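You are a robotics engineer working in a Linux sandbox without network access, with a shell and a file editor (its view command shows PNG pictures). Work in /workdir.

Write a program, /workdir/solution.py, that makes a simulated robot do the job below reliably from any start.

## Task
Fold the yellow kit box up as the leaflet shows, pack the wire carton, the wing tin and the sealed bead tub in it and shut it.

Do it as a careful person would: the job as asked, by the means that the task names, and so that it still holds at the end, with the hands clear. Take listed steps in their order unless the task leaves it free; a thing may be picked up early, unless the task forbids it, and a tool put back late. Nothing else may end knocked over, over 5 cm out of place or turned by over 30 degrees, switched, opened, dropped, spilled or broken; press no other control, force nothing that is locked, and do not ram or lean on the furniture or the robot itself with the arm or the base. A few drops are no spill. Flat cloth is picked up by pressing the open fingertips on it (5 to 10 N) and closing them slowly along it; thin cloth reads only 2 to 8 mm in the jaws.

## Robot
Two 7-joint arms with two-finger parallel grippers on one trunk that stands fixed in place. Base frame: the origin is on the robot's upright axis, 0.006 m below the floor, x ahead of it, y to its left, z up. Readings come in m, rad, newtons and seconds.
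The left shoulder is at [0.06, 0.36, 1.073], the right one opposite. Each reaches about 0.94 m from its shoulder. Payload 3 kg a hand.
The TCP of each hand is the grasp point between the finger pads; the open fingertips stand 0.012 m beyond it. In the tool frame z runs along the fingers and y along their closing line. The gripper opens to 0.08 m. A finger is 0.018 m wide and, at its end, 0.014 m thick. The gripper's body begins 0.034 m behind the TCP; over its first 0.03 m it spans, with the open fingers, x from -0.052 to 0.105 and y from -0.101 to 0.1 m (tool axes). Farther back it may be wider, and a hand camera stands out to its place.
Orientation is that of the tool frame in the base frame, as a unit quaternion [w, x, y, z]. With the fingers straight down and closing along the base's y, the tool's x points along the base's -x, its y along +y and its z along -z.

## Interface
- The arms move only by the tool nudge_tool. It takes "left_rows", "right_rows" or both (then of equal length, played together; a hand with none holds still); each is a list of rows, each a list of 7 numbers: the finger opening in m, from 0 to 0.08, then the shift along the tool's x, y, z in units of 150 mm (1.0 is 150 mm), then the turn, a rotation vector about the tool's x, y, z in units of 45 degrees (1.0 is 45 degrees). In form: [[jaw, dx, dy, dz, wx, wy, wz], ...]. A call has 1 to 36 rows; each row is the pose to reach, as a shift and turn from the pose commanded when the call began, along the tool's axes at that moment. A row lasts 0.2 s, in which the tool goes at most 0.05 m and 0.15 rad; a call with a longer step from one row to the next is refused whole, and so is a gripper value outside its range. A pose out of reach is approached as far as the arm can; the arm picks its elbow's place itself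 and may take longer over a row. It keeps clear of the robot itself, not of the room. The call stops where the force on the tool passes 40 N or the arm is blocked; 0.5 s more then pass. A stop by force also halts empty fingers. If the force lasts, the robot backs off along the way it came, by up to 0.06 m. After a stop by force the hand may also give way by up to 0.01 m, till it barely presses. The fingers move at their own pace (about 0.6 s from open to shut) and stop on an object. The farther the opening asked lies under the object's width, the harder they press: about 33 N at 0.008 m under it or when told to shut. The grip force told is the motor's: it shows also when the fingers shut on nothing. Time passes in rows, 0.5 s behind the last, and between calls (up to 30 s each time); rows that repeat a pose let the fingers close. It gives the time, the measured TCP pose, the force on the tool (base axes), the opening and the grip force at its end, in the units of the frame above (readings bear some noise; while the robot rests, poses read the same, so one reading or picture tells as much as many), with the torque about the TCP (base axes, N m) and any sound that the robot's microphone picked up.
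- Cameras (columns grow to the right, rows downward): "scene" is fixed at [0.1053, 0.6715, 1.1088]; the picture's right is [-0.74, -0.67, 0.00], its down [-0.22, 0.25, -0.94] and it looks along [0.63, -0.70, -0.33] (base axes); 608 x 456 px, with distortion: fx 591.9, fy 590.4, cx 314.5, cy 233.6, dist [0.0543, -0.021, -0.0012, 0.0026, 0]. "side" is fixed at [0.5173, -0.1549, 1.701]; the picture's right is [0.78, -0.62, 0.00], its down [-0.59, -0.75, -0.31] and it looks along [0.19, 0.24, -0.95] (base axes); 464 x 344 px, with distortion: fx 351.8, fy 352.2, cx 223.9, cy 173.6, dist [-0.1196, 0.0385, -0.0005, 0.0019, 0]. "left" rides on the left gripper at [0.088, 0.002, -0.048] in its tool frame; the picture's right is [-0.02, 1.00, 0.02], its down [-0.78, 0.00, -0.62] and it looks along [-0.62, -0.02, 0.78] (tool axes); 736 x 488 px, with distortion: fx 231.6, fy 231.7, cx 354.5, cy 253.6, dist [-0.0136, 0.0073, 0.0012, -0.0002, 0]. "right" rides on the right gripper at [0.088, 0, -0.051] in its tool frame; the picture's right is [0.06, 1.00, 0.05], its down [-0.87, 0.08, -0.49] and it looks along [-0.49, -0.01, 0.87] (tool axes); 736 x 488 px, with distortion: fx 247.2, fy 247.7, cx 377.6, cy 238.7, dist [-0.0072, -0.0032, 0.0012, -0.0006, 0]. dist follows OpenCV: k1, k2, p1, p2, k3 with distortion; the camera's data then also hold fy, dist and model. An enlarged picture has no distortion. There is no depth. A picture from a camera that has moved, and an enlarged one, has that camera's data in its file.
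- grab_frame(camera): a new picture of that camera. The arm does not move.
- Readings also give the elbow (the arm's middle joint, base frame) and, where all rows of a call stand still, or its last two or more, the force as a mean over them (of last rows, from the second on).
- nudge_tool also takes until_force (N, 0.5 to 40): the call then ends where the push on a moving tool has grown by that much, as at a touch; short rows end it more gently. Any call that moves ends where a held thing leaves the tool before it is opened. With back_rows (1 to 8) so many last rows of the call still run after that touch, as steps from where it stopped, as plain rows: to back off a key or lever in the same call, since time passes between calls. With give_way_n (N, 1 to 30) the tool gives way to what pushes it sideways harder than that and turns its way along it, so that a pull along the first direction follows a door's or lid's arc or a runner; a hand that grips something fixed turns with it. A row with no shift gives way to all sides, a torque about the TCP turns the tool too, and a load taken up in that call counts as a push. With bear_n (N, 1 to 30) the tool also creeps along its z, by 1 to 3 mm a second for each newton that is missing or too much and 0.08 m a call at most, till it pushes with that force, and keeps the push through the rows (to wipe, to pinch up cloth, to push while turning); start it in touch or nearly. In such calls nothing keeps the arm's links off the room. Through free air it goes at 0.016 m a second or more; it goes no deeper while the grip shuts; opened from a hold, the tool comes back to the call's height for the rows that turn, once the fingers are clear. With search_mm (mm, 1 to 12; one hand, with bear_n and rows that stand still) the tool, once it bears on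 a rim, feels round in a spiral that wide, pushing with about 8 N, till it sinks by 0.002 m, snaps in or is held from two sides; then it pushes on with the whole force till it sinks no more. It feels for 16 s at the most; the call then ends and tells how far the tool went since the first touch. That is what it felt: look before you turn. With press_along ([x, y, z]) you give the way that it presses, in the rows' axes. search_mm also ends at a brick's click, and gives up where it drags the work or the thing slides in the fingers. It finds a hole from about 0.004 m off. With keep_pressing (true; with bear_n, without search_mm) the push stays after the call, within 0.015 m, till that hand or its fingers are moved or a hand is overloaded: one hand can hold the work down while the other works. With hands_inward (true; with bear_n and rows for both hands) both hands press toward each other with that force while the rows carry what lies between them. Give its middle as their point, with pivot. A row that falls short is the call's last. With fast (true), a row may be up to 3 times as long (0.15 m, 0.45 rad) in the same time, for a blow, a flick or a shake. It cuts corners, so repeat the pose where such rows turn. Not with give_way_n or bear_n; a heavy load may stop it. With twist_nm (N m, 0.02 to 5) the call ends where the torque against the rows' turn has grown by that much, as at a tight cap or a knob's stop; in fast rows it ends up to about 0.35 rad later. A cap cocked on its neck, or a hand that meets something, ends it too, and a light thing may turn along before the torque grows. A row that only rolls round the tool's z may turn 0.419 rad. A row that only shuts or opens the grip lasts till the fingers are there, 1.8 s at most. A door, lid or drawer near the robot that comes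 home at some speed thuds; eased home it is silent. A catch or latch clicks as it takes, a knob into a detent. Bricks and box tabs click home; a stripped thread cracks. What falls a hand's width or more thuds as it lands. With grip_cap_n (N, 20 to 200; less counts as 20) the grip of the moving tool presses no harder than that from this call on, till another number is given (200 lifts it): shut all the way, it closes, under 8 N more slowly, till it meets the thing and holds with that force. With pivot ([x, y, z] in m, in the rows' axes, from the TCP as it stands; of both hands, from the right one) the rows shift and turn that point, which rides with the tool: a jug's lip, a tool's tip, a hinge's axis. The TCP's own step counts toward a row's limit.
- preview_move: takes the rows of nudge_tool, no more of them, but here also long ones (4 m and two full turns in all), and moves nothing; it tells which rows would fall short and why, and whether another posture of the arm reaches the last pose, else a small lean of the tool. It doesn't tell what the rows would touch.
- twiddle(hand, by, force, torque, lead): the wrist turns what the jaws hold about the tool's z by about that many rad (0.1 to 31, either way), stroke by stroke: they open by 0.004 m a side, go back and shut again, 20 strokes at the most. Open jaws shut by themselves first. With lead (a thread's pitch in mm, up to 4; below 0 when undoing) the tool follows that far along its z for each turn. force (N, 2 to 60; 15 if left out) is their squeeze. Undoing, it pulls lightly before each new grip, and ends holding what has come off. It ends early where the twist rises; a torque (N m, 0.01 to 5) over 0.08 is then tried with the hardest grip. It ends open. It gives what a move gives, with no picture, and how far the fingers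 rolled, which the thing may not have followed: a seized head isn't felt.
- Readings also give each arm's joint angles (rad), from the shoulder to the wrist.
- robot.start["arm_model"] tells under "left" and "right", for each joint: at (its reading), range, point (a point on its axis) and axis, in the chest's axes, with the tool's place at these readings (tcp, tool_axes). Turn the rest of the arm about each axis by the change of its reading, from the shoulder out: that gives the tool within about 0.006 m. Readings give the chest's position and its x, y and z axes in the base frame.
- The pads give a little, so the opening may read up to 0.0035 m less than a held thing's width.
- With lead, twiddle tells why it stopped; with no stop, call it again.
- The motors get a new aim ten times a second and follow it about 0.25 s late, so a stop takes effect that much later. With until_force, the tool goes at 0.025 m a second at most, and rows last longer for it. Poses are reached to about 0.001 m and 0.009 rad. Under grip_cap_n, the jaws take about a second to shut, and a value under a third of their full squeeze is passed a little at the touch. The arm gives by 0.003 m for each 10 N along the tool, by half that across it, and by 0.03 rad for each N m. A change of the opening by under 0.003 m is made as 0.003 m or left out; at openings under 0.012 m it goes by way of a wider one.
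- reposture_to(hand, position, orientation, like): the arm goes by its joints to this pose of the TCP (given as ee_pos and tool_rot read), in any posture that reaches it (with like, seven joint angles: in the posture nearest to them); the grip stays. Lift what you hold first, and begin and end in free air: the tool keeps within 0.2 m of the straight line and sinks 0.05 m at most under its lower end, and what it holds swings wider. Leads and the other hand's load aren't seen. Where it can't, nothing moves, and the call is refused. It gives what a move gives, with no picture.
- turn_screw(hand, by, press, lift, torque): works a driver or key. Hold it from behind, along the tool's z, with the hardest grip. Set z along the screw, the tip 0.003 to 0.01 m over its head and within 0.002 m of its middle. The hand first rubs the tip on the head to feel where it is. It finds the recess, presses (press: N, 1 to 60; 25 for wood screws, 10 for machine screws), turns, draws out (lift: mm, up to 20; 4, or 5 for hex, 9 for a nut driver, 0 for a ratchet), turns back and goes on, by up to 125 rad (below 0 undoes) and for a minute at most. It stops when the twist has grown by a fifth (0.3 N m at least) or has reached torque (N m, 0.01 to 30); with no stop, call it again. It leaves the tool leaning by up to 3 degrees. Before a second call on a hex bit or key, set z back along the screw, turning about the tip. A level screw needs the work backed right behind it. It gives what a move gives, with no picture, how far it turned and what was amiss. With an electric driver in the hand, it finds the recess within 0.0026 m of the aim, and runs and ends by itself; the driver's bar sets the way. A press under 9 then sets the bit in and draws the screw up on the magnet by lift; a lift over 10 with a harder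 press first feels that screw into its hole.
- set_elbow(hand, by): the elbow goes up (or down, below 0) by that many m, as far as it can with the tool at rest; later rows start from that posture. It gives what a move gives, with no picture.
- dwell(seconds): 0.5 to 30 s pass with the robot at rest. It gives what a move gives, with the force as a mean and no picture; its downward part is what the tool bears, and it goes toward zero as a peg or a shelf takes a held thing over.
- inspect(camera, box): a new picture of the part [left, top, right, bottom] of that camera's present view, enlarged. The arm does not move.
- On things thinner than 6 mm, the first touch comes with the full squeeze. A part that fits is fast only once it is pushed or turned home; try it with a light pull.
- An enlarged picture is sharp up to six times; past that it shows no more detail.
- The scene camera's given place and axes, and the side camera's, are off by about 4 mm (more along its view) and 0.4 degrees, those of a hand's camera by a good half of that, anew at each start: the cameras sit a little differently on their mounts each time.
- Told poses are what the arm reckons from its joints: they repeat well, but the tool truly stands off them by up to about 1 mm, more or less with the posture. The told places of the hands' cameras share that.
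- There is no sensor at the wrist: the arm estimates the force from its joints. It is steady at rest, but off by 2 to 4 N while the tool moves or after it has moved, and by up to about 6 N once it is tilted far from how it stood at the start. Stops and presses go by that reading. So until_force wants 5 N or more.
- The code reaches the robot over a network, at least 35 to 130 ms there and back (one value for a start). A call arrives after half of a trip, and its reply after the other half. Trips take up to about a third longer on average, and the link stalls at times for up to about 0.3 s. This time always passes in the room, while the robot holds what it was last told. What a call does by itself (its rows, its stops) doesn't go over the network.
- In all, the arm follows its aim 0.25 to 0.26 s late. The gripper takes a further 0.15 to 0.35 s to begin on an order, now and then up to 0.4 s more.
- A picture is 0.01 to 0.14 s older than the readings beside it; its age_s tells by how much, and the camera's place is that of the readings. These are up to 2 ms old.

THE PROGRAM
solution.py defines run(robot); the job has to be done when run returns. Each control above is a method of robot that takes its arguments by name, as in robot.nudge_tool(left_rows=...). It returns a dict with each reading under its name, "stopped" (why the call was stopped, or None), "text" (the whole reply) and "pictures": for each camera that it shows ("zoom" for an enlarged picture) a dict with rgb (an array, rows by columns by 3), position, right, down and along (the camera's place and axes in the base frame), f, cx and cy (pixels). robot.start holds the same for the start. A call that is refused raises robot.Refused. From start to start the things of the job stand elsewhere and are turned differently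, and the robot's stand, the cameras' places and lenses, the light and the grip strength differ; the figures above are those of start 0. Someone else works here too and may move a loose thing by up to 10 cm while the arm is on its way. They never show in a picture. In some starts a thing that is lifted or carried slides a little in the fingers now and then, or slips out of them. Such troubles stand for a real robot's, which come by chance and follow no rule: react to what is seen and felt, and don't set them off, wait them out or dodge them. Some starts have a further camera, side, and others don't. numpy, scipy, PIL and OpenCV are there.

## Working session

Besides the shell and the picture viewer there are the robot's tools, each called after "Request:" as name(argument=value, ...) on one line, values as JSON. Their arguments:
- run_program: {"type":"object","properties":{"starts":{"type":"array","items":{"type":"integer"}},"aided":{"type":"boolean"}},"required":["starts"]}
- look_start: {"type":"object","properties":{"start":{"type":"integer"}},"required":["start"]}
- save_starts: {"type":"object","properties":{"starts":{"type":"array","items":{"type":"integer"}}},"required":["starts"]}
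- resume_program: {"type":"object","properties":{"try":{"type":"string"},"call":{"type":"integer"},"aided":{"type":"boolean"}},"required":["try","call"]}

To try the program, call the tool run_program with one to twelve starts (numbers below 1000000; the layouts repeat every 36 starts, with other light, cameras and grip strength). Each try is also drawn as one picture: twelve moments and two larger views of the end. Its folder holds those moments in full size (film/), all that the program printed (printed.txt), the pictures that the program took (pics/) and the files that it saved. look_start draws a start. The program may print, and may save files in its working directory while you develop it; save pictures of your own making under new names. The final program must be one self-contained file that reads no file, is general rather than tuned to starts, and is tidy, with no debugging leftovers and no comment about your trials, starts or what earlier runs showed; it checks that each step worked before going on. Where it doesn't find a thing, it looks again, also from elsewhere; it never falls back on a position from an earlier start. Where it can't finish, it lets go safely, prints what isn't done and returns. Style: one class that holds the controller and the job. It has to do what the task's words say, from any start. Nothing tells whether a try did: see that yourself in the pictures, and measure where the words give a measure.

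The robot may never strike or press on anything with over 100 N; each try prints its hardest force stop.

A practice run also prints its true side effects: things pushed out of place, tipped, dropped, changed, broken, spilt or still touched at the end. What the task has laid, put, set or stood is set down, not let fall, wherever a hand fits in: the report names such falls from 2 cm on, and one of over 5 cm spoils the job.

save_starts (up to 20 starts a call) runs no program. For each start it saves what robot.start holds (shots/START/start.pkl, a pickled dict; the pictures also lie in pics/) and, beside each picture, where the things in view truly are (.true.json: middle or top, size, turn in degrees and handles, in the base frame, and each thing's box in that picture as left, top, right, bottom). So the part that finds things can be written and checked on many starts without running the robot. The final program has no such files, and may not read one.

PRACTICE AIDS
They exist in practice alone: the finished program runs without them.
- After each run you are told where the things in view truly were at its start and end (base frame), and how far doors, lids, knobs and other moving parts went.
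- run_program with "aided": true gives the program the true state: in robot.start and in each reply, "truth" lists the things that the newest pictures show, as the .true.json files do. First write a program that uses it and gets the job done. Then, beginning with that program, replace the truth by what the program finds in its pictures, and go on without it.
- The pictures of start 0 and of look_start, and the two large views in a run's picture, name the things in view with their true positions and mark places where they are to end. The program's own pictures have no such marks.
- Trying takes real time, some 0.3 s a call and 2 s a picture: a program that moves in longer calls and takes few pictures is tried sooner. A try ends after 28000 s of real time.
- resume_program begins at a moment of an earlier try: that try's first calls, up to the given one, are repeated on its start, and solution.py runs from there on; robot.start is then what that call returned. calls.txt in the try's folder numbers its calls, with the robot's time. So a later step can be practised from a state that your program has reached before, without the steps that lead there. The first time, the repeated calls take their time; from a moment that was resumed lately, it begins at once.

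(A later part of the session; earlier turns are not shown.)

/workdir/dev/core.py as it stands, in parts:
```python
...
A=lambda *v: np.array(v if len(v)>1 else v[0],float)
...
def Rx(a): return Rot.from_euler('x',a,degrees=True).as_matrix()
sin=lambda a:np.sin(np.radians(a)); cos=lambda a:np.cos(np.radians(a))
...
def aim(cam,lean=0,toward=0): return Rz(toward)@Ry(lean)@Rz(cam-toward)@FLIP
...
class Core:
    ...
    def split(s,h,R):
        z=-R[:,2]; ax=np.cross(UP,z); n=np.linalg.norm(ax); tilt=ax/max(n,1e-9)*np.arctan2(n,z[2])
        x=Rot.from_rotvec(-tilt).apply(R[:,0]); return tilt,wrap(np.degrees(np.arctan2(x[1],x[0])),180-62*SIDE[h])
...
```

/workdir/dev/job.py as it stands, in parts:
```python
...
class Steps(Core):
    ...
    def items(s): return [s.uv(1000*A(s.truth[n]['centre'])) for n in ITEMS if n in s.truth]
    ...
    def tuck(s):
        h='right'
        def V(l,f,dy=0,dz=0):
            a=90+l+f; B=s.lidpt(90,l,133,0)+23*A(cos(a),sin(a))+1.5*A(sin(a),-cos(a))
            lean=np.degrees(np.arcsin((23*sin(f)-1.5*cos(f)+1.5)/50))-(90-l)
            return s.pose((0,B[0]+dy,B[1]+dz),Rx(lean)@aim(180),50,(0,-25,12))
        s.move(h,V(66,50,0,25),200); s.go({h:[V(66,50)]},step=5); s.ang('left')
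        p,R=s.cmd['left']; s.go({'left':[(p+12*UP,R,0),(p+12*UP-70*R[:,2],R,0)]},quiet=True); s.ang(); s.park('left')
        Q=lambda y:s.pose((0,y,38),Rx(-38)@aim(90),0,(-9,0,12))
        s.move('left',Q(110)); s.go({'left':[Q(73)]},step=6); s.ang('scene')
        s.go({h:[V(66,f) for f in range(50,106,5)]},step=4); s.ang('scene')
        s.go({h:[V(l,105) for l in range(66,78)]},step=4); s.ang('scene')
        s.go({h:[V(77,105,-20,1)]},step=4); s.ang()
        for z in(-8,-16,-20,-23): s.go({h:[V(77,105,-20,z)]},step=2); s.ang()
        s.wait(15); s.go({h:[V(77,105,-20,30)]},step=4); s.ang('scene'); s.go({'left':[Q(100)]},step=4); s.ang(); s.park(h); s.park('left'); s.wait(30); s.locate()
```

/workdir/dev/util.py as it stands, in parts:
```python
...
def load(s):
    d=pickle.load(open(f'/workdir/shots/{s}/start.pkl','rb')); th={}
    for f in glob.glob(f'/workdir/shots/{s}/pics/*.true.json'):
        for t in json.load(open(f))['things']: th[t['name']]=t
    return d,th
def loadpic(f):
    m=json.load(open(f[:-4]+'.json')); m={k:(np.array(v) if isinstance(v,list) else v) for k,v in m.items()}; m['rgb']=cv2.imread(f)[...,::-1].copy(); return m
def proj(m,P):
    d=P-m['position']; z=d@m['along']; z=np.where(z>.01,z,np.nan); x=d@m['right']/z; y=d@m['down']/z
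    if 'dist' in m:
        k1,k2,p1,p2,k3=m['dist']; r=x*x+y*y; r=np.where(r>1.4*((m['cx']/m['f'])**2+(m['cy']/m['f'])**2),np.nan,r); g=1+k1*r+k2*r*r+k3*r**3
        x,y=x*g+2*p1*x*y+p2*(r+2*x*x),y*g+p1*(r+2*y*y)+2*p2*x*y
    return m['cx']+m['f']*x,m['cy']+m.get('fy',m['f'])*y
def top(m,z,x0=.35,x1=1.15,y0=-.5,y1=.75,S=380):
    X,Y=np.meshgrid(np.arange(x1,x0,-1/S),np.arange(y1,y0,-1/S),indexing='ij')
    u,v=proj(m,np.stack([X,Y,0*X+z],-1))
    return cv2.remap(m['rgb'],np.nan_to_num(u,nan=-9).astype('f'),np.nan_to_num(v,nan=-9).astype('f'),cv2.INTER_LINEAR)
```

```bash
cd /workdir && dev/D 70
```

```text
/workdir/runs/049_start16 11:50:07
  | fw=89 iw=98 lbe=94 lfe=90 ls=89 rbe=95 rs=89 wt=81 (0.545,0.057,0.747,-40.0,0)
r e0 F2 o2.7/43 
r e0 F3 o2.7/42   | (0.544,0.056,0.747,25.0,0)
l e1 F7 o2.7/42 
l e1 F2 o2.7/42   | bw=87 l=10 lf=-3
l e1 F6 o2.7/42   | bw=25 lf=96
l e0 F5 o2.7/42   | bw=52 l=1 lf=50 ls=91  | bw=42 lf=48
r e0 F2 o2.7/42 
POSTURE [0.15, -0.11, -0.0, 2.47, 0.0, 0.78, -0.89]  | (0.592,0.081,0.747,90.0,0)
l e0 F7 o2.7/42 
r e0 F2 o2.7/42   | bw=44 l=9 (0.601,0.078,0.748,90.0,1)
l e2 F6 o2.7/42   | rlw=103  | bw=49 l=5 rlw=57
l e2 F5 o29.9/0   | rlw=138
l e0 F6 o22.4/1 
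l e1 F5 o15.6/2   | bw=47 rlw=160
l e1 F6 o15.6/1 
GAP 18
r e1 F2 o2.7/42   | bw=49 llw=103 (0.598,0.082,0.747,91.0,0)
GAP 18  | l=3 llw=57
r e1 F3 o29.9/0   | llw=132 (0.6,0.086,0.748,90.0,0)
r e1 F1 o22.1/1 
r e1 F2 o13.6/2   | l=5 llw=158
r e1 F3 o13.6/2   | llw=163
l e1 F7 o15.3/2 
r e1 F5 o13.9/2   | llw=151 (0.597,0.093,0.747,90.0,0)
l e1 F4 o19.0/1 
r e1 F2 o27.9/0   | llw=126 rlw=154 (0.599,0.1,0.748,91.0,1)
l e1 F6 o70.4/0 
r e1 F3 o70.0/0   | bw=43 llw=98 rlw=96
l e0 F5 o70.4/0 
r e0 F2 o70.0/0 
wire carton [0.046, 0.046, 0.018] 243.0
r e1 F2 o79.9/0 
r e1 F2 o44.5/20 
r e5 F10 o44.5/19 
r e5 F1 o52.7/0 
r e1 F2 o52.7/0   | (0.602,0.1,0.747,91.0,0)
sealed bead tub [0.042, 0.042, 0.021] 271.0
r e1 F1 o79.6/0 
r e0 F1 o40.1/21 
r e0 F1 o40.1/20 
r e0 F1 o49.0/0 
r e0 F1 o49.0/0 
wing tin [0.056, 0.038, 0.016] 302.0
r e1 F1 o79.9/0 
r e1 F1 o37.7/20 
r e7 F13 o37.7/21 
r e7 F2 o62.9/0 
r e0 F2 o62.9/0 
r e8 F16 o0.0/33 
l e1 F5 o0.0/32 
l e1 F4 o0.0/32   | l=47 (0.606,0.102,0.747,90.0,0)  | bw=91
l e1 F6 o0.0/32   | l=60
r e0 F3 o50.0/0   | l=66 lf=50 rfe=90
HALT posture
```

```bash
cd /workdir && tail -22 runs/049_start16/log.txt | cut -c1-130; grep -n "carton" -A6 runs/049_start16/log.txt | cut -c1-100; tail -16 runs/049_start16/calls.txt | paste - - -; dev/V 4 "" 0.8
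```

```text
 r e=[0.1 1.3 6.5] F=[-1.1 -0.4  1.5] o=62.9/0 
 r e=[-0.1  0.2 -0.1] F=[-0.8 -0.4  1.3] o=62.9/0 
   ANG side bw=42 fw=89 iw=98 lbe=93 lfe=90 llw=98 ls=91 rbe=95 rs=89 wt=81 (0.604, 0.101, 0.747, 91.0, 0)
 r e=[0.6 1.1 8.1] F=[-4.   0.  15.5] o=0.0/33 
   ANG  bw=42 fw=89 iw=98 lbe=93 lfe=90 llw=98 ls=91 rbe=95 rs=89 wt=81 (0.604, 0.101, 0.747, 91.0, 0)
 l e=[-0.2  0.6  0.4] F=[-0.4 -4.1  2. ] o=0.0/32 
   ANG  fw=89 iw=98 l=6 lbe=93 lf=48 lfe=90 llw=98 ls=91 rbe=95 rlw=96 wt=81 (0.604, 0.101, 0.747, 91.0, 0)
 l e=[-0.5  0.3  0.2] F=[ 1.  -2.   3.1] o=0.0/32 
   ANG right fw=89 iw=98 l=47 lbe=93 lf=48 llw=98 ls=91 rbe=95 rlw=96 rs=89 wt=81 (0.606, 0.102, 0.747, 90.0, 0)
   ANG  bw=91 iw=98 l=46 lbe=93 lf=48 llw=98 ls=91 rbe=95 rlw=96 rs=89 wt=81 (0.606, 0.101, 0.747, 89.0, 0)
 l e=[0.2 0.5 0.2] F=[ 0.2 -4.3  4.5] o=0.0/32 
   ANG side bw=91 fw=89 iw=98 l=60 lbe=93 lf=48 llw=98 rbe=95 rlw=96 rs=89 wt=81 (0.607, 0.101, 0.747, 89.0, 0)
 r e=[-0.3 -0.  -0.2] F=[-1.1 -1.6  2. ] o=50.0/0 
   ANG left bw=90 fw=89 iw=98 l=66 lf=50 llw=98 ls=91 rbe=95 rfe=90 rlw=96 rs=89 wt=81 (0.607, 0.101, 0.747, 89.0, 0)
   ANG  bw=91 fw=89 iw=98 l=66 lf=50 llw=98 ls=91 rbe=95 rfe=90 rlw=96 rs=89 wt=81 (0.606, 0.101, 0.747, 89.0, 0)
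HALT posture
   q l [-0.84, 0.46, 1.37, 2.53, -1.88, 0.69, 2.04] [ 225.  423. 1348.]
   q r [0.64, 0.88, 0.04, 1.32, -0.08, 0.9, -0.84] [ 296. -182. 1211.]
   ANG scene bw=91 fw=89 iw=98 l=66 lbe=93 lf=49 llw=98 ls=91 rbe=95 rfe=90 rlw=96 rs=89 wt=81 (0.606, 0.101, 0.747, 89.0, 0)
   ANG side bw=91 fw=89 iw=98 l=66 lbe=93 lf=49 llw=98 ls=91 rbe=95 rfe=90 rlw=96 rs=89 wt=81 (0.606, 0.101, 0.747, 89.0, 0)
   ANG left bw=91 fw=89 iw=98 l=66 lbe=93 lf=49 llw=98 ls=91 rlw=96 rs=89 wt=81 (0.606, 0.101, 0.747, 89.0, 0)
   ANG right bw=91 fw=89 iw=98 l=66 lbe=93 lf=49 lfe=90 llw=98 ls=91 rlw=96 rs=89 wt=81 (0.606, 0.101, 0.747, 89.0, 0)
59:wire carton [0.046, 0.046, 0.018] 243.0
60- r e=[-0.2  0.4 -0.4] F=[-1.5  0.   0.8] o=79.9/0 
61- r e=[-0.2  0.2 -0.5] F=[-1.3 -0.1  1. ] o=44.5/20 
62- r e=[1.1 0.9 4.6] F=[-1.5 -1.5  9.3] o=44.5/19 
63- r e=[1.2 0.8 4.6] F=[-0.7 -1.   0.8] o=52.7/0 
64- r e=[ 0.2 -0.3 -0.5] F=[-0.3 -1.   1.2] o=52.7/0 
65-   ANG side bw=42 fw=89 iw=98 lbe=93 lfe=90 llw=98 ls=91 rbe=95 rs=89 wt=81 (0.602, 0.1, 0.747, 9
245 548.1 s reposture_to	246 548.2 s grab_frame	247 549.5 s nudge_tool
248 552.2 s reposture_to	249 553.2 s nudge_tool	250 554.8 s nudge_tool
251 555.0 s grab_frame	252 556.4 s nudge_tool	253 557.7 s nudge_tool
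254 560.7 s reposture_to	255 562.3 s nudge_tool	256 567.4 s reposture_to
257 567.5 s grab_frame	258 567.6 s grab_frame	259 567.8 s grab_frame
260 567.9 s grab_frame		
```

View /workdir/pics/m.png

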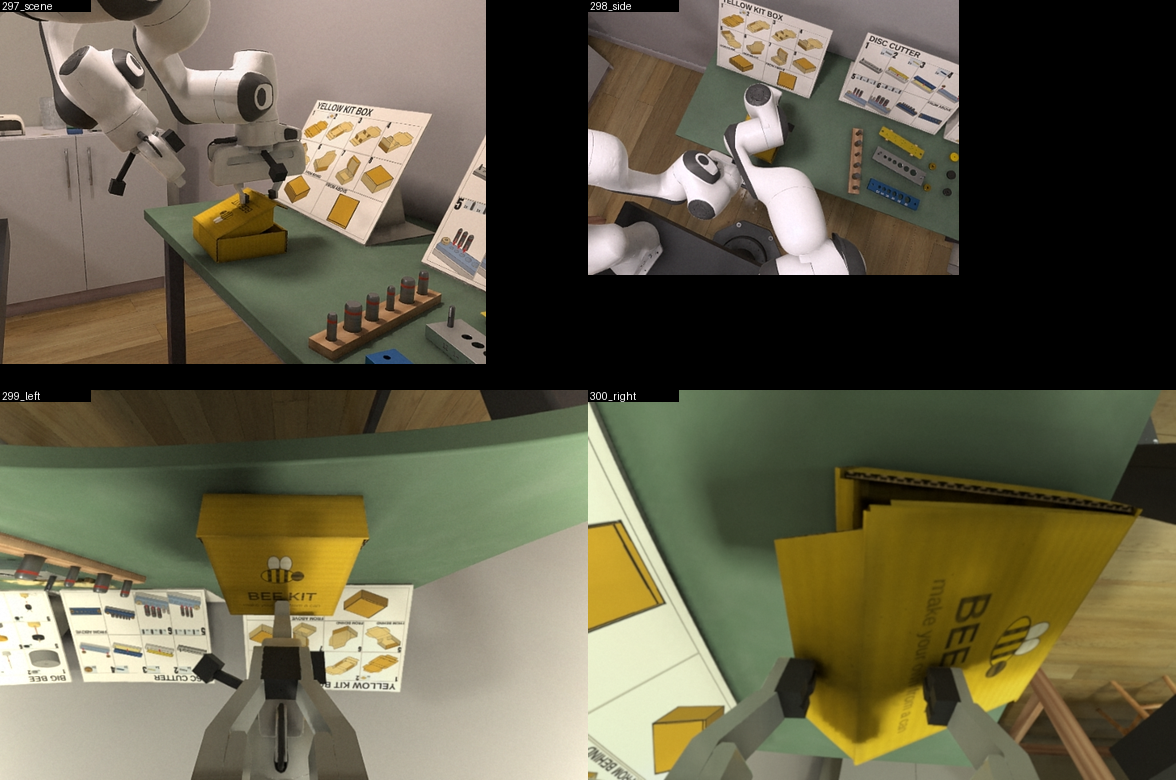

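```bash
cd /workdir && python3 - <<'E'
t=open('dev/job.py').read()
t=t.replace("23*A(cos","21*A(cos").replace("(23*sin(f)-1.5*cos(f)+1.5)/50","(21*sin(f)-1.5*cos(f)+1.5)/38").replace("50,(0,-25,12))","38,(0,-19,12))").replace("Rx(-38)@aim(90)","Rx(-18)@aim(90)")
open('dev/job.py','w').write(t)
E
dev/B "s.tuck()"; cat dev/util.py; python3 -c "
import json,glob
import collections
c=collections.Counter()
for f in sorted(glob.glob('shots/*/pics/000_*[a-z].json')):
    if 'true' in f: continue
    d=json.load(open(f)); c[f.split('_')[-1],d.get('model'),tuple(sorted(d))]+=1
for k in c: print(k,c[k])
print(json.load(open('shots/16/pics/000_left.json')))"
```

```text
import pickle,glob,json,numpy as np,cv2
def load(s):
    d=pickle.load(open(f'/workdir/shots/{s}/start.pkl','rb')); th={}
    for f in glob.glob(f'/workdir/shots/{s}/pics/*.true.json'):
        for t in json.load(open(f))['things']: th[t['name']]=t
    return d,th
def loadpic(f):
    m=json.load(open(f[:-4]+'.json')); m={k:(np.array(v) if isinstance(v,list) else v) for k,v in m.items()}; m['rgb']=cv2.imread(f)[...,::-1].copy(); return m
def proj(m,P):
    d=P-m['position']; z=d@m['along']; z=np.where(z>.01,z,np.nan); x=d@m['right']/z; y=d@m['down']/z
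    if 'dist' in m:
        k1,k2,p1,p2,k3=m['dist']; r=x*x+y*y; r=np.where(r>1.4*((m['cx']/m['f'])**2+(m['cy']/m['f'])**2),np.nan,r); g=1+k1*r+k2*r*r+k3*r**3
        x,y=x*g+2*p1*x*y+p2*(r+2*x*x),y*g+p1*(r+2*y*y)+2*p2*x*y
    return m['cx']+m['f']*x,m['cy']+m.get('fy',m['f'])*y
def top(m,z,x0=.35,x1=1.15,y0=-.5,y1=.75,S=380):
    X,Y=np.meshgrid(np.arange(x1,x0,-1/S),np.arange(y1,y0,-1/S),indexing='ij')
    u,v=proj(m,np.stack([X,Y,0*X+z],-1))
    return cv2.remap(m['rgb'],np.nan_to_num(u,nan=-9).astype('f'),np.nan_to_num(v,nan=-9).astype('f'),cv2.INTER_LINEAR)
('left.json', 'radial', ('age_s', 'along', 'cx', 'cy', 'dist', 'down', 'f', 'fy', 'model', 'position', 'right')) 20
('right.json', 'radial', ('age_s', 'along', 'cx', 'cy', 'dist', 'down', 'f', 'fy', 'model', 'position', 'right')) 20
('scene.json', 'radial', ('age_s', 'along', 'cx', 'cy', 'dist', 'down', 'f', 'fy', 'model', 'position', 'right')) 20
('side.json', 'radial', ('age_s', 'along', 'cx', 'cy', 'dist', 'down', 'f', 'fy', 'model', 'position', 'right')) 20
{'position': [0.4087, 0.2254, 1.0354], 'right': [-0.0141, 0.9999, -0.0077], 'down': [0.8334, 0.0161, 0.5525], 'along': [0.5526, 0.0014, -0.8335], 'f': 234.4, 'cx': 353.3, 'cy': 234.5, 'fy': 234.2, 'dist': [-0.0092, 0.0192, -0.0011, 0.0012, 0], 'model': 'radial', 'age_s': 0.031}
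```

Request:
resume_program(try="049_start16", call=246, aided=true)

```text
start 16: the program crashed; ended at 562 s after 11 calls; force stops 0; side effects: kit box lid is still touched; kit box flap is still touched; picture: runs/050_start16/film.png
truly, at the start (base frame, m): yellow kit box middle [0.682, 0.075, 0.747], turned -1.0 degrees; wire carton middle [0.741, -0.137, 0.754], turned 63.0 degrees; yellow kit box inside top [0.682, 0.077, 0.749], turned -1.0 degrees; wing tin middle [0.661, -0.159, 0.754], turned 122.0 degrees; sealed bead tub middle [0.562, -0.139, 0.756], turned 136.0 degrees; round punch middle [0.571, -0.302, 0.774], turned -73.0 degrees; round punch middle [0.612, -0.29, 0.774], turned -73.0 degrees; round punch middle [0.654, -0.277, 0.774], turned -73.0 degrees; yellow kit box left back ear middle [0.585, 0.171, 0.747], turned to 0.0 degrees (shut 90.0, open 0.0); yellow kit box left lid wing middle [0.597, 0.263, 0.747], turned to 0.0 degrees (shut 90.0, open 0.0); round punch middle [0.695, -0.265, 0.774], turned -73.0 degrees; guide plate middle [0.609, -0.454, 0.753], turned -91.0 degrees; punch stand middle [0.674, -0.271, 0.753], turned -73.0 degrees; round punch middle [0.736, -0.253, 0.774], turned -73.0 degrees; cutter die middle [0.721, -0.437, 0.771], turned -97.0 degrees; yellow kit box left side middle [0.582, 0.077, 0.747], turned to -0.0 degrees (shut 90.0, open 0.0)
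truly, at the end (base frame, m): yellow kit box middle [0.608, 0.099, 0.747], turned 89.0 degrees; yellow kit box lid flap middle [0.674, 0.098, 0.838], turned to 49.9 degrees (shut 90.0, open 0.0); yellow kit box wall top middle [0.676, 0.098, 0.793], turned to 81.3 degrees (shut 90.0, open 0.0); yellow kit box lid middle [0.597, 0.099, 0.819], turned to 66.1 degrees (shut 90.0, open 0.0); yellow kit box inner wall middle [0.672, 0.098, 0.771], turned to 97.6 degrees (shut 90.0, open 0.0); yellow kit box front wall middle [0.68, 0.098, 0.77], turned to 89.4 degrees (shut 90.0, open 0.0); yellow kit box right front ear middle [0.677, 0.146, 0.77], turned to 89.6 degrees (shut 90.0, open 0.0); yellow kit box left front ear middle [0.675, 0.051, 0.769], turned to 89.6 degrees (shut 90.0, open 0.0); yellow kit box left lid wing middle [0.606, 0.029, 0.805], turned to 97.8 degrees (shut 90.0, open 0.0); yellow kit box right lid wing middle [0.608, 0.17, 0.805], turned to 94.8 degrees (shut 90.0, open 0.0); yellow kit box left side middle [0.607, 0.023, 0.77], turned to 91.3 degrees (shut 90.0, open 0.0); yellow kit box right side middle [0.609, 0.176, 0.77], turned to 88.7 degrees (shut 90.0, open 0.0); yellow kit box back wall middle [0.536, 0.1, 0.77], turned to 90.1 degrees (shut 90.0, open 0.0); yellow kit box right back ear middle [0.542, 0.152, 0.77], turned to 94.7 degrees (shut 90.0, open 0.0); yellow kit box left back ear middle [0.54, 0.05, 0.769], turned to 93.3 degrees (shut 90.0, open 0.0); box leaflet middle [0.93, 0.206, 0.878], turned -88.0 degrees
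truly, parts that move: yellow kit box left back ear turns from 90 (shut) to 0 (open) degrees: 0 at the start, 0 to 93.6 on the way, 93.3 at the end; yellow kit box left lid wing turns from 90 (shut) to 0 (open) degrees: 0 at the start, -0.2 to 163 on the way, 97.8 at the end; yellow kit box left side turns from 90 (shut) to 0 (open) degrees: -0 at the start, -0 to 91.7 on the way, 91.3 at the end; yellow kit box wall top turns from 90 (shut) to 0 (open) degrees: 81.3 at the start, 81.3 to 81.3 on the way, 81.3 at the end; yellow kit box inner wall turns from 90 (shut) to 0 (open) degrees: 97.7 at the start, 97.6 to 97.7 on the way, 97.6 at the end; yellow kit box front wall turns from 90 (shut) to 0 (open) degrees: 89.4 at the start, 89.4 to 89.4 on the way, 89.4 at the end; yellow kit box left front ear turns from 90 (shut) to 0 (open) degrees: 89.6 at the start, 89.6 to 89.6 on the way, 89.6 at the end; yellow kit box right side turns from 90 (shut) to 0 (open) degrees: 88.8 at the start, 88.7 to 88.8 on the way, 88.7 at the end
Traceback (most recent call last):
  File "solution.py", line 112, in run
    try: j.locate(); j.main()
                     ~~~~~~^^
  File "solution.py", line 260, in main
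    def main(s): s.tuck()
                 ~~~~~~^^
  File "solution.py", line 253, in tuck
    s.move('left',Q(110)); s.go({'left':[Q(73)]},step=6); s.ang('scene')
    ~~~~~~^^^^^^^^^^^^^^^
  File "solution.py", line 93, in move
    s.take(s.r.reposture_to(hand=h,position=(b/1000).tolist(),orientation=[w,x,y,z],like=q.tolist())); s.cmd[h]=(b,R)
           ~~~~~~~~~~~~~~~~^^^^^^^^^^^^^^^^^^^^^^^^^^^^^^^^^^^^^^^^^^^^^^^^^^^^^^^^^^^^^^^^^^^^^^^^^
Refused: it found no way there; nothing moved
```

```bash
cd /workdir && dev/D 70
```

```text
/workdir/runs/050_start16 11:55:34
  | bw=91 fw=89 iw=98 l=60 lbe=93 lf=48 llw=98 rbe=95 rlw=95 rs=89 wt=81 (0.608,0.099,0.747,89.0,0)
r e1 F2 o37.7/0   | l=66 lf=50 lfe=90 rfe=90  | ls=91
```

```bash
cd /workdir && sed -i "s/s.move('left',Q(110)); s.go({'left':\[Q(73)\]},step=6)/s.move('left',Q(170),110); s.go({'left':[Q(95)]}); s.go({'left':[Q(73)]},step=5)/" dev/job.py; dev/B "s.tuck()"
```

```text
(no output)
```

Request:
resume_program(try="049_start16", call=246, aided=true)

```text
start 16: the program ran to its end; ended at 577 s after 22 calls; force stops 0; side effects: kit box back is still touched; kit box flap is still touched; picture: runs/051_start16/film.png
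truly, at the start (base frame, m): yellow kit box middle [0.682, 0.075, 0.747], turned -1.0 degrees; wire carton middle [0.741, -0.137, 0.754], turned 63.0 degrees; yellow kit box inside top [0.682, 0.077, 0.749], turned -1.0 degrees; wing tin middle [0.661, -0.159, 0.754], turned 122.0 degrees; sealed bead tub middle [0.562, -0.139, 0.756], turned 136.0 degrees; round punch middle [0.571, -0.302, 0.774], turned -73.0 degrees; round punch middle [0.612, -0.29, 0.774], turned -73.0 degrees; round punch middle [0.654, -0.277, 0.774], turned -73.0 degrees; yellow kit box left back ear middle [0.585, 0.171, 0.747], turned to 0.0 degrees (shut 90.0, open 0.0); yellow kit box left lid wing middle [0.597, 0.263, 0.747], turned to 0.0 degrees (shut 90.0, open 0.0); round punch middle [0.695, -0.265, 0.774], turned -73.0 degrees; guide plate middle [0.609, -0.454, 0.753], turned -91.0 degrees; punch stand middle [0.674, -0.271, 0.753], turned -73.0 degrees; round punch middle [0.736, -0.253, 0.774], turned -73.0 degrees; cutter die middle [0.721, -0.437, 0.771], turned -97.0 degrees; yellow kit box left side middle [0.582, 0.077, 0.747], turned to -0.0 degrees (shut 90.0, open 0.0)
truly, at the end (base frame, m): yellow kit box middle [0.609, 0.099, 0.747], turned 89.0 degrees; yellow kit box lid flap middle [0.664, 0.098, 0.81], turned to 101.3 degrees (shut 90.0, open 0.0); yellow kit box back wall middle [0.536, 0.1, 0.77], turned to 85.9 degrees (shut 90.0, open 0.0); yellow kit box wall top middle [0.678, 0.097, 0.793], turned to 81.3 degrees (shut 90.0, open 0.0); yellow kit box lid middle [0.599, 0.099, 0.81], turned to 78.6 degrees (shut 90.0, open 0.0); yellow kit box left back ear middle [0.542, 0.05, 0.769], turned to 93.3 degrees (shut 90.0, open 0.0); yellow kit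 box inner wall middle [0.674, 0.097, 0.771], turned to 97.6 degrees (shut 90.0, open 0.0); yellow kit box front wall middle [0.681, 0.097, 0.77], turned to 89.4 degrees (shut 90.0, open 0.0); yellow kit box left front ear middle [0.677, 0.05, 0.769], turned to 89.6 degrees (shut 90.0, open 0.0); yellow kit box left lid wing middle [0.605, 0.029, 0.794], turned to 97.7 degrees (shut 90.0, open 0.0); yellow kit box left side middle [0.608, 0.023, 0.77], turned to 91.3 degrees (shut 90.0, open 0.0); yellow kit box right side middle [0.611, 0.176, 0.77], turned to 88.7 degrees (shut 90.0, open 0.0); box leaflet middle [0.93, 0.206, 0.878], turned -88.0 degrees; round punch middle [0.736, -0.253, 0.774], turned -73.0 degrees; round punch middle [0.777, -0.241, 0.774], turned -73.0 degrees; round punch middle [0.695, -0.265, 0.774], turned -73.0 degrees
truly, parts that move: yellow kit box left back ear turns from 90 (shut) to 0 (open) degrees: 0 at the start, 0 to 93.3 on the way, 93.3 at the end; yellow kit box left lid wing turns from 90 (shut) to 0 (open) degrees: 0 at the start, 0 to 97.8 on the way, 97.7 at the end; yellow kit box left side turns from 90 (shut) to 0 (open) degrees: -0 at the start, -0 to 91.3 on the way, 91.3 at the end; yellow kit box right lid wing turns from 90 (shut) to 0 (open) degrees: 94.8 at the start, 94.8 to 94.8 on the way, 94.8 at the end; yellow kit box lid turns from 90 (shut) to 0 (open) degrees: 60 at the start, 59.8 to 78.6 on the way, 78.6 at the end; yellow kit box right side turns from 90 (shut) to 0 (open) degrees: 88.7 at the start, 88.7 to 88.7 on the way, 88.7 at the end; yellow kit box lid flap turns from 90 (shut) to 0 (open) degrees: 47.6 at the start, 47.6 to 101.3 on the way, 101.3 at the end; yellow kit box right back ear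 turns from 90 (shut) to 0 (open) degrees: 94.7 at the start, 91.3 to 94.7 on the way, 91.3 at the end
```

```bash
cd /workdir && dev/D 70
```

```text
/workdir/runs/051_start16 11:56:53
  | bw=91 fw=89 iw=98 l=60 lf=48 llw=98 ls=91 rbe=95 rfe=90 rlw=95 rs=89 wt=81 (0.608,0.099,0.747,89.0,0)
r e0 F2 o37.4/0   | l=66 lf=50
l e1 F2 o0.0/33 
GAP 12
l e1 F2 o0.0/32 
GAP 12
r e1 F4 o37.7/2   | bw=87 l=69 lbe=93 lf=98
GAP 12
r e6 F4 o37.7/1  right hand out of reach, approached as far as the arm can: row 11 (row 11: the arm is stretched; short by 0.004 m and 0.035 rad)
HALT reach  | l=79 lf=101 rbe=91  | lfe=90
```

```bash
cd /workdir && sed -i "s/Rx(lean)@aim(180),38,(0,-19,12))/Rx(lean)@Ry(-18)@aim(180),38,(8,-19,12))/" dev/job.py; dev/B "s.tuck()"
```

```text
(no output)
```

Request:
resume_program(try="049_start16", call=246, aided=true)

```text
start 16: the program ran to its end; ended at 646 s after 38 calls; force stops 0; side effects: none; picture: runs/052_start16/film.png
truly, at the start (base frame, m): yellow kit box middle [0.682, 0.075, 0.747], turned -1.0 degrees; wire carton middle [0.741, -0.137, 0.754], turned 63.0 degrees; yellow kit box inside top [0.682, 0.077, 0.749], turned -1.0 degrees; wing tin middle [0.661, -0.159, 0.754], turned 122.0 degrees; sealed bead tub middle [0.562, -0.139, 0.756], turned 136.0 degrees; round punch middle [0.571, -0.302, 0.774], turned -73.0 degrees; round punch middle [0.612, -0.29, 0.774], turned -73.0 degrees; round punch middle [0.654, -0.277, 0.774], turned -73.0 degrees; yellow kit box left back ear middle [0.585, 0.171, 0.747], turned to 0.0 degrees (shut 90.0, open 0.0); yellow kit box left lid wing middle [0.597, 0.263, 0.747], turned to 0.0 degrees (shut 90.0, open 0.0); round punch middle [0.695, -0.265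, 0.774], turned -73.0 degrees; guide plate middle [0.609, -0.454, 0.753], turned -91.0 degrees; punch stand middle [0.674, -0.271, 0.753], turned -73.0 degrees; round punch middle [0.736, -0.253, 0.774], turned -73.0 degrees; cutter die middle [0.721, -0.437, 0.771], turned -97.0 degrees; yellow kit box left side middle [0.582, 0.077, 0.747], turned to -0.0 degrees (shut 90.0, open 0.0)
truly, at the end (base frame, m): yellow kit box middle [0.619, 0.099, 0.747], turned 89.0 degrees; round punch middle [0.571, -0.302, 0.774], turned -73.0 degrees; round punch middle [0.612, -0.29, 0.774], turned -73.0 degrees; round punch middle [0.654, -0.277, 0.774], turned -73.0 degrees; round punch middle [0.695, -0.265, 0.774], turned -73.0 degrees; punch stand middle [0.674, -0.271, 0.753], turned -73.0 degrees; guide plate middle [0.609, -0.454, 0.753], turned -91.0 degrees; round punch middle [0.736, -0.253, 0.774], turned -73.0 degrees; yellow kit box right lid wing middle [0.617, 0.17, 0.783], turned to 94.2 degrees (shut 90.0, open 0.0); yellow kit box right side middle [0.62, 0.176, 0.77], turned to 88.7 degrees (shut 90.0, open 0.0); yellow kit box right back ear middle [0.551, 0.152, 0.77], turned to 89.3 degrees (shut 90.0, open 0.0); round punch middle [0.777, -0.241, 0.774], turned -73.0 degrees; cutter die middle [0.721, -0.437, 0.771], turned -97.0 degrees; yellow kit box lid middle [0.611, 0.099, 0.799], turned to 87.1 degrees (shut 90.0, open 0.0); yellow kit box back wall middle [0.546, 0.1, 0.77], turned to 86.6 degrees (shut 90.0, open 0.0); yellow kit box lid flap middle [0.679, 0.098, 0.789], turned to 90.4 degrees (shut 90.0, open 0.0)
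truly, parts that move: yellow kit box left back ear turns from 90 (shut) to 0 (open) degrees: 0 at the start, 0 to 93.3 on the way, 89.4 at the end; yellow kit box left lid wing turns from 90 (shut) to 0 (open) degrees: 0 at the start, 0 to 97.8 on the way, 97.3 at the end; yellow kit box left side turns from 90 (shut) to 0 (open) degrees: -0 at the start, -0 to 91.3 on the way, 91.2 at the end; yellow kit box right lid wing turns from 90 (shut) to 0 (open) degrees: 94.8 at the start, 94.2 to 94.8 on the way, 94.2 at the end; yellow kit box lid turns from 90 (shut) to 0 (open) degrees: 60 at the start, 59.8 to 87.2 on the way, 87.1 at the end; yellow kit box right side turns from 90 (shut) to 0 (open) degrees: 88.7 at the start, 88.7 to 88.7 on the way, 88.7 at the end; yellow kit box lid flap turns from 90 (shut) to 0 (open) degrees: 47.6 at the start, 47.6 to 98.6 on the way, 90.4 at the end; yellow kit box right back ear turns from 90 (shut) to 0 (open) degrees: 94.7 at the start, 89.2 to 94.7 on the way, 89.3 at the end
```

```bash
cd /workdir && dev/D 70; dev/V 6 "" 0.7
```

```text
/workdir/runs/052_start16 11:58:47
  | bw=91 fw=89 iw=98 l=60 lf=48 llw=98 ls=91 rbe=95 rfe=90 rlw=95 rs=89 wt=81 (0.608,0.099,0.747,89.0,0)
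r e0 F2 o37.7/0   | l=67 lf=50
l e1 F2 o0.0/33 
GAP 12
l e1 F2 o0.0/32 
GAP 8
r e2 F3 o37.7/2   | bw=88 l=69 lbe=93 lf=96
GAP 8
r e1 F4 o37.7/2   | bw=86 l=81 lf=99 rbe=92
r e1 F2 o37.7/0   | lf=92 rbe=90 (0.619,0.098,0.747,89.0,0)
r e3 F5 o37.4/0   | l=85 lbe=89
r e10 F17 o36.4/0 
r e14 F22 o36.0/0   | l=87 lf=90 (0.62,0.099,0.751,89.0,3)
r e17 F26 o36.0/0 
r e1 F2 o37.4/0   | (0.619,0.099,0.747,89.0,0)
l e1 F2 o0.0/32 
```

View /workdir/pics/m.png

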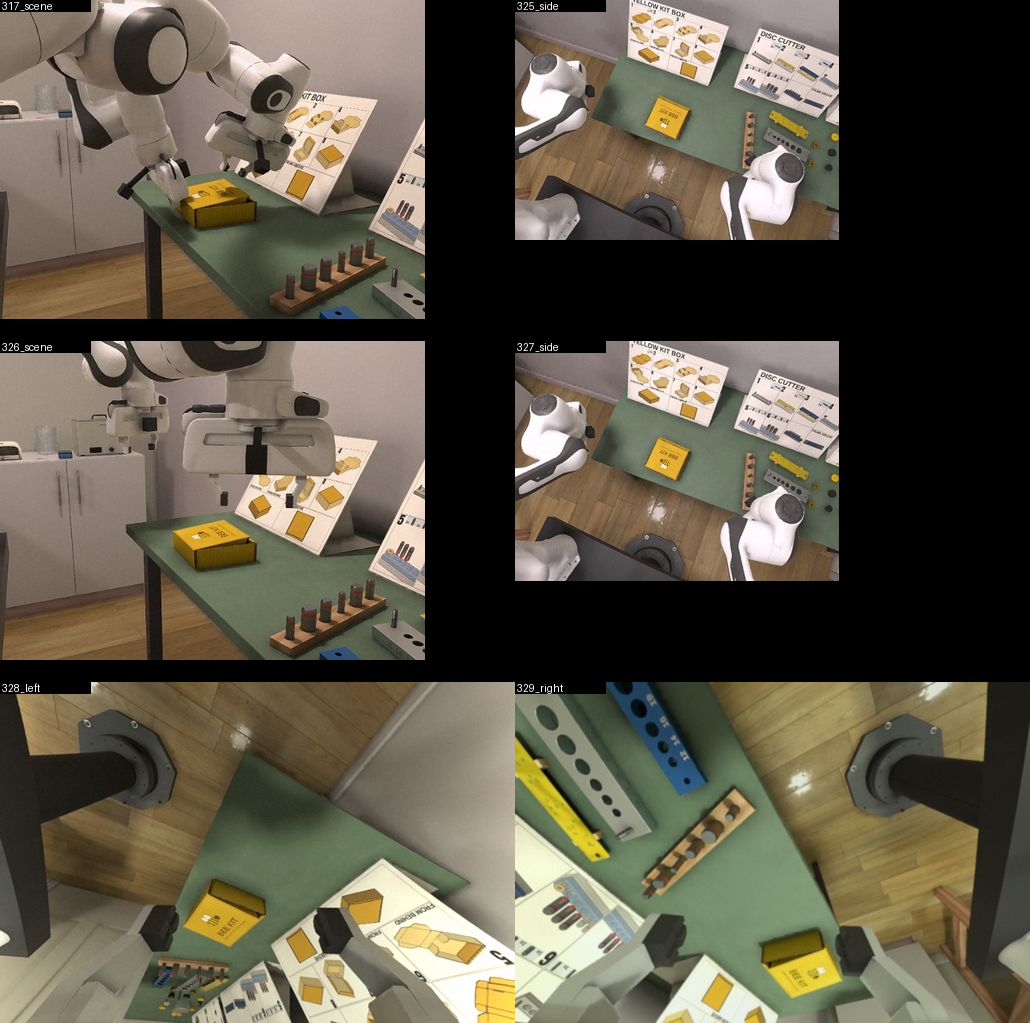

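```bash
cd /workdir
cat > dev/lay.py <<'E'
import sys; sys.path.insert(0,'/workdir/dev')
from util import *
np.set_printoptions(precision=0,suppress=True,linewidth=200)
out={}
for s in range(20):
    d,th=load(s); b=th['yellow kit box']; z=b['centre'][2]-.0015; pts=[]
    for c in('left','right'):
        m={k:(np.array(v) if isinstance(v,list) else v) for k,v in d['pictures'][c].items()}
        im=cv2.GaussianBlur(top(m,z,.3,1.1,-.6,.8,500),(0,0),1.5).astype(float); R,G,B=im.transpose(2,0,1)
        g=((G>1.1*R)&(G>1.02*B)&(G>25)).astype('uint8'); g=cv2.morphologyEx(g,cv2.MORPH_OPEN,np.ones((5,5)))
        for j in range(g.shape[1]):
            i=np.nonzero(g[:,j])[0]
            if len(i) and i[-1]<390 and im[i[-1]+6,j].sum()>0:
                x,y=1.1-i[-1]/500,.8-j/500; p=m['position']
                if p[0]<x: k=(p[2]-z+.025)/(p[2]-z); x,y=p[0]+k*(x-p[0]),p[1]+k*(y-p[1])
                pts.append((x,y))
    P=np.array(pts); best=0
    for a in np.radians(np.arange(-20,20,.25)):
        u=P@[np.cos(a),np.sin(a)]; h,e=np.histogram(u,np.arange(.3,.8,.003)); h=np.convolve(h,[1,1,1],'same')
        if h.max()>best: best=h.max(); A_,U=a,e[h.argmax()]+.0015
    uv=lambda p:1000*np.array([p[0]*np.cos(A_)+p[1]*np.sin(A_)-U,-p[0]*np.sin(A_)+p[1]*np.cos(A_)])
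    it=[uv(th[n]['centre']) for n in('wire carton','wing tin','sealed bead tub') if n in th]
    st=th.get('punch stand'); lf=th.get('box leaflet')
    out[s]=dict(U=U*1000,a=np.degrees(A_),z=z*1000,th=th)
    print(s,'U%.0f a%.1f z%.0f'%(U*1000,np.degrees(A_),z*1000),'box',uv(b['centre']),'%.0f'%(b['yaw']-np.degrees(A_)),'it',*it,'st',st and (uv(st['centre']),round(st['yaw']-np.degrees(A_))),'lf',lf and uv(lf['centre']))
pickle.dump(out,open('dev/lay.pkl','wb'))
print(st['size'],lf['size'])
E
python3 dev/lay.py | sed 's/array//g; s/\. / /g; s/\.\]/]/g; s/  */ /g'
```

```text
0 U551 a-5.5 z746 box [145 199] 36 it [82 -3] [301 -4] [201 -35] st None lf None
1 U587 a5.5 z742 box [160 226] -10 it [182 -28] [69 6] [ 51 -84] st (([ 174., -153]), -74) lf None
2 U539 a-6.5 z742 box [152 44] 2 it [ 258 -172] [ 178 -165] [ 93 -177] st (([ 183., -273]), -90) lf None
3 U542 a-2.0 z744 box [130 162] 33 it [ 218 -112] [ 76 -24] [ 120 -100] st (([ 188., -195]), -90) lf None
4 U566 a5.5 z744 box [154 43] 20 it [ 154 -230] [ 283 -179] [ 32 -186] st None lf None
5 U539 a2.5 z738 box [120 120] 10 it [ 192 -126] [ 56 -100] [ 263 -136] st None lf None
6 U515 a6.5 z750 box [194 217] -8 it [139 -7] [275 -85] [227 11] st None lf None
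7 U515 a-4.8 z732 box [201 133] 14 it [ 191 -108] [ 98 -104] [54 -2] st (([ 187., -182]), -90) lf None
8 U578 a1.8 z746 box [119 167] 164 it [ 196 -161] [ 67 -182] [ 321 -181] st None lf None
9 U524 a0.2 z742 box [147 110] 28 it [ 254 -165] [ 48 -128] [ 186 -150] st None lf None
10 U545 a4.8 z734 box [142 55] -6 it [ 256 -124] [ 147 -222] [ 44 -165] st None lf None
11 U530 a-0.8 z746 box [176 109] 6 it [ 261 -150] [ 56 -134] [ 189 -117] st (([ 184., -235]), -90) lf None
12 U572 a-4.8 z742 box [121 128] 26 it [ 77 -87] [ 140 -167] [ 274 -138] st None lf None
13 U539 a-7.0 z744 box [158 203] 5 it [168 -8] [99 -7] [30 24] st (([ 184., -107]), -90) lf None
14 U521 a-6.5 z740 box [186 203] 0 it [49 3] [199 -81] [117 -14] st (([ 176., -159]), -90) lf None
15 U551 a4.8 z734 box [172 130] 5 it [187 -88] [280 -93] [ 66 -89] st (([ 185., -172]), -91) lf None
16 U509 a2.5 z746 box [176 45] -4 it [ 226 -169] [ 145 -188] [ 47 -163] st (([ 153., -300]), -76) lf None
17 U554 a3.2 z748 box [192 160] 9 it [ 271 -117] [ 142 -103] [ 45 -83] st (([ 183., -229]), -90) lf None
18 U554 a-6.0 z736 box [131 -40] 18 it [ 295 -213] [ 16 -179] [ 224 -213] st None lf None
19 U533 a0.8 z744 box [188 151] 12 it [ 139 -143] [ 239 -117] [115 -61] st (([ 190., -224]), -90) lf NoneTraceback (most recent call last):
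  File "/workdir/dev/lay.py", line 27, in <module>
    print(st['size'],lf['size'])
                     ~~^^^^^^^^
TypeError: 'NoneType' object is not subscriptable
```

```bash
cd /workdir && python3 - <<'E'
import sys; sys.path.insert(0,'dev')
from util import *
L=[]
for f in('runs/049_start16/pics/299_left.png','runs/049_start16/pics/300_right.png','runs/052_start16/pics/328_left.png','runs/052_start16/pics/329_right.png','shots/16/pics/000_right.png','shots/16/pics/000_side.png'):
    m=loadpic(f); print(f,m['position'],m['dist'])
    im=top(m,.7454,.4,.95,-.5,.6,500).copy()
    for x in(.487,.506): cv2.line(im,(0,int((.95-x)*500)),(550,int((.95-x)*500)),(255,0,0),1)
    L.append(im[:275,:550])
cv2.imwrite('pics/m.png',np.vstack([np.hstack(L[i:i+2]) for i in(0,2,4)])[...,::-1])
E
```

```text
runs/049_start16/pics/299_left.png [0.3863 0.1065 0.8816] [-0.0092  0.0192 -0.0011  0.0012  0.    ]
runs/049_start16/pics/300_right.png [0.6483 0.0129 0.9027] [-0.0201 -0.001  -0.0002  0.0001  0.    ]
runs/052_start16/pics/328_left.png [0.4796 0.4524 1.0245] [-0.0092  0.0192 -0.0011  0.0012  0.    ]
runs/052_start16/pics/329_right.png [ 0.4759 -0.356   1.0303] [-0.0201 -0.001  -0.0002  0.0001  0.    ]
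shots/16/pics/000_right.png [ 0.5056 -0.3447  1.0623] [-0.0201 -0.001  -0.0002  0.0001  0.    ]
shots/16/pics/000_side.png [ 0.3979 -0.0645  1.7973] [-1.018e-01  2.680e-02  1.000e-04  1.200e-03  0.000e+00]
```

View /workdir/pics/m.png

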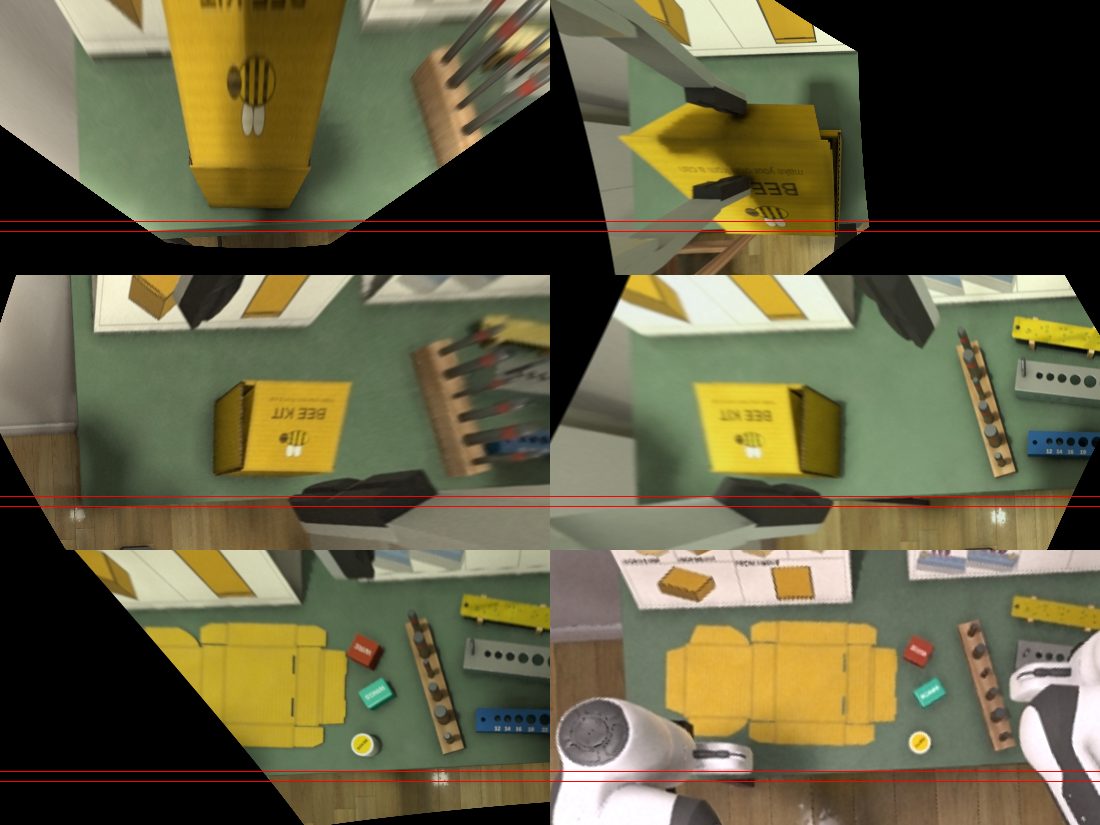

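```bash
cd /workdir
cat > dev/col.py <<'E'
import sys; sys.path.insert(0,'/workdir/dev')
from util import *
L=pickle.load(open('dev/lay.pkl','rb'))
for s in range(20):
    d,th=load(s); b=th['yellow kit box']; l=L[s]; a=np.radians(l['a']); n=np.array([np.cos(a),np.sin(a),0])
    c='right' if s%3 else 'left'
    m={k:(np.array(v) if isinstance(v,list) else v) for k,v in d['pictures'][c].items()}
    def col(p,r):
        P=np.array(p)+r*np.random.uniform(-1,1,(200,3))*[1,1,0]; u,v=proj(m,P); H,W=m['rgb'].shape[:2]; k=(u>0)&(u<W-1)&(v>0)&(v<H-1)
        return ','.join('%d'%x for x in np.median(m['rgb'][v[k].astype(int),u[k].astype(int)],0)) if k.sum()>50 else '-'
    e=n*l['U']/1000+[0,0,l['z']/1000]
    print(s,c[0],m['rgb'].shape[:2],int(m['f']),'Y',col(b['centre'],.05),'T',col(e+.015*n,.01),'F',col(e-.05*n,.015),*[col(np.array(th[k]['centre'])+[0,0,.009],.015) for k in('wire carton','wing tin')])
E
python3 dev/col.py
```

```text
0 l (488, 736) 231 Y 234,191,80 T 130,153,119 F 98,70,46 206,63,54 116,194,179
1 r (488, 736) 230 Y 226,199,85 T 148,171,149 F 86,62,43 187,79,57 109,186,182
2 r (488, 736) 255 Y 232,196,60 T 109,124,107 F 52,40,28 215,73,72 102,196,177
3 l (488, 736) 222 Y 236,208,77 T 138,182,153 F 92,75,50 229,119,127 94,208,172
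4 r (488, 736) 204 Y 251,203,91 T 128,145,115 F 195,148,113 249,114,121 143,244,196
5 r (488, 736) 286 Y 217,180,74 T 108,134,109 F 32,27,20 196,67,75 106,197,192
6 l (488, 736) 301 Y 221,185,99 T - F - 186,68,67 85,167,150
7 r (488, 736) 242 Y 237,207,73 T 149,170,132 F 176,144,91 242,106,102 133,226,206
8 r (488, 736) 256 Y 197,176,69 T 174,148,52 F 46,39,24 206,74,76 82,181,186
9 l (488, 736) 236 Y 192,133,44 T 124,136,121 F 156,109,69 211,70,69 85,188,180
10 r (488, 736) 225 Y 182,139,46 T 128,135,96 F 157,123,93 219,85,88 119,214,187
11 r (488, 736) 217 Y 255,208,64 T 93,100,85 F 78,51,38 225,67,62 121,205,196
12 l (488, 736) 224 Y 146,111,21 T 72,84,77 F 112,90,70 189,52,31 99,169,153
13 r (488, 736) 246 Y 210,169,51 T 119,138,115 F 174,138,93 199,91,63 89,182,166
14 r (488, 736) 225 Y 255,186,70 T 125,133,123 F 112,76,53 231,85,100 100,200,181
15 l (488, 736) 258 Y 239,215,106 T 135,159,138 F 90,75,55 202,99,82 135,208,193
16 r (488, 736) 267 Y 192,165,42 T 96,118,89 F 101,84,48 148,70,42 82,181,144
17 r (488, 736) 250 Y 255,213,91 T 157,174,142 F 95,70,39 242,88,102 99,214,175
18 l (488, 736) 243 Y 152,120,37 T 131,101,32 F 118,89,61 175,59,62 80,177,179
19 r (488, 736) 203 Y 254,218,82 T 161,196,180 F 173,132,106 216,103,76 98,183,187
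```

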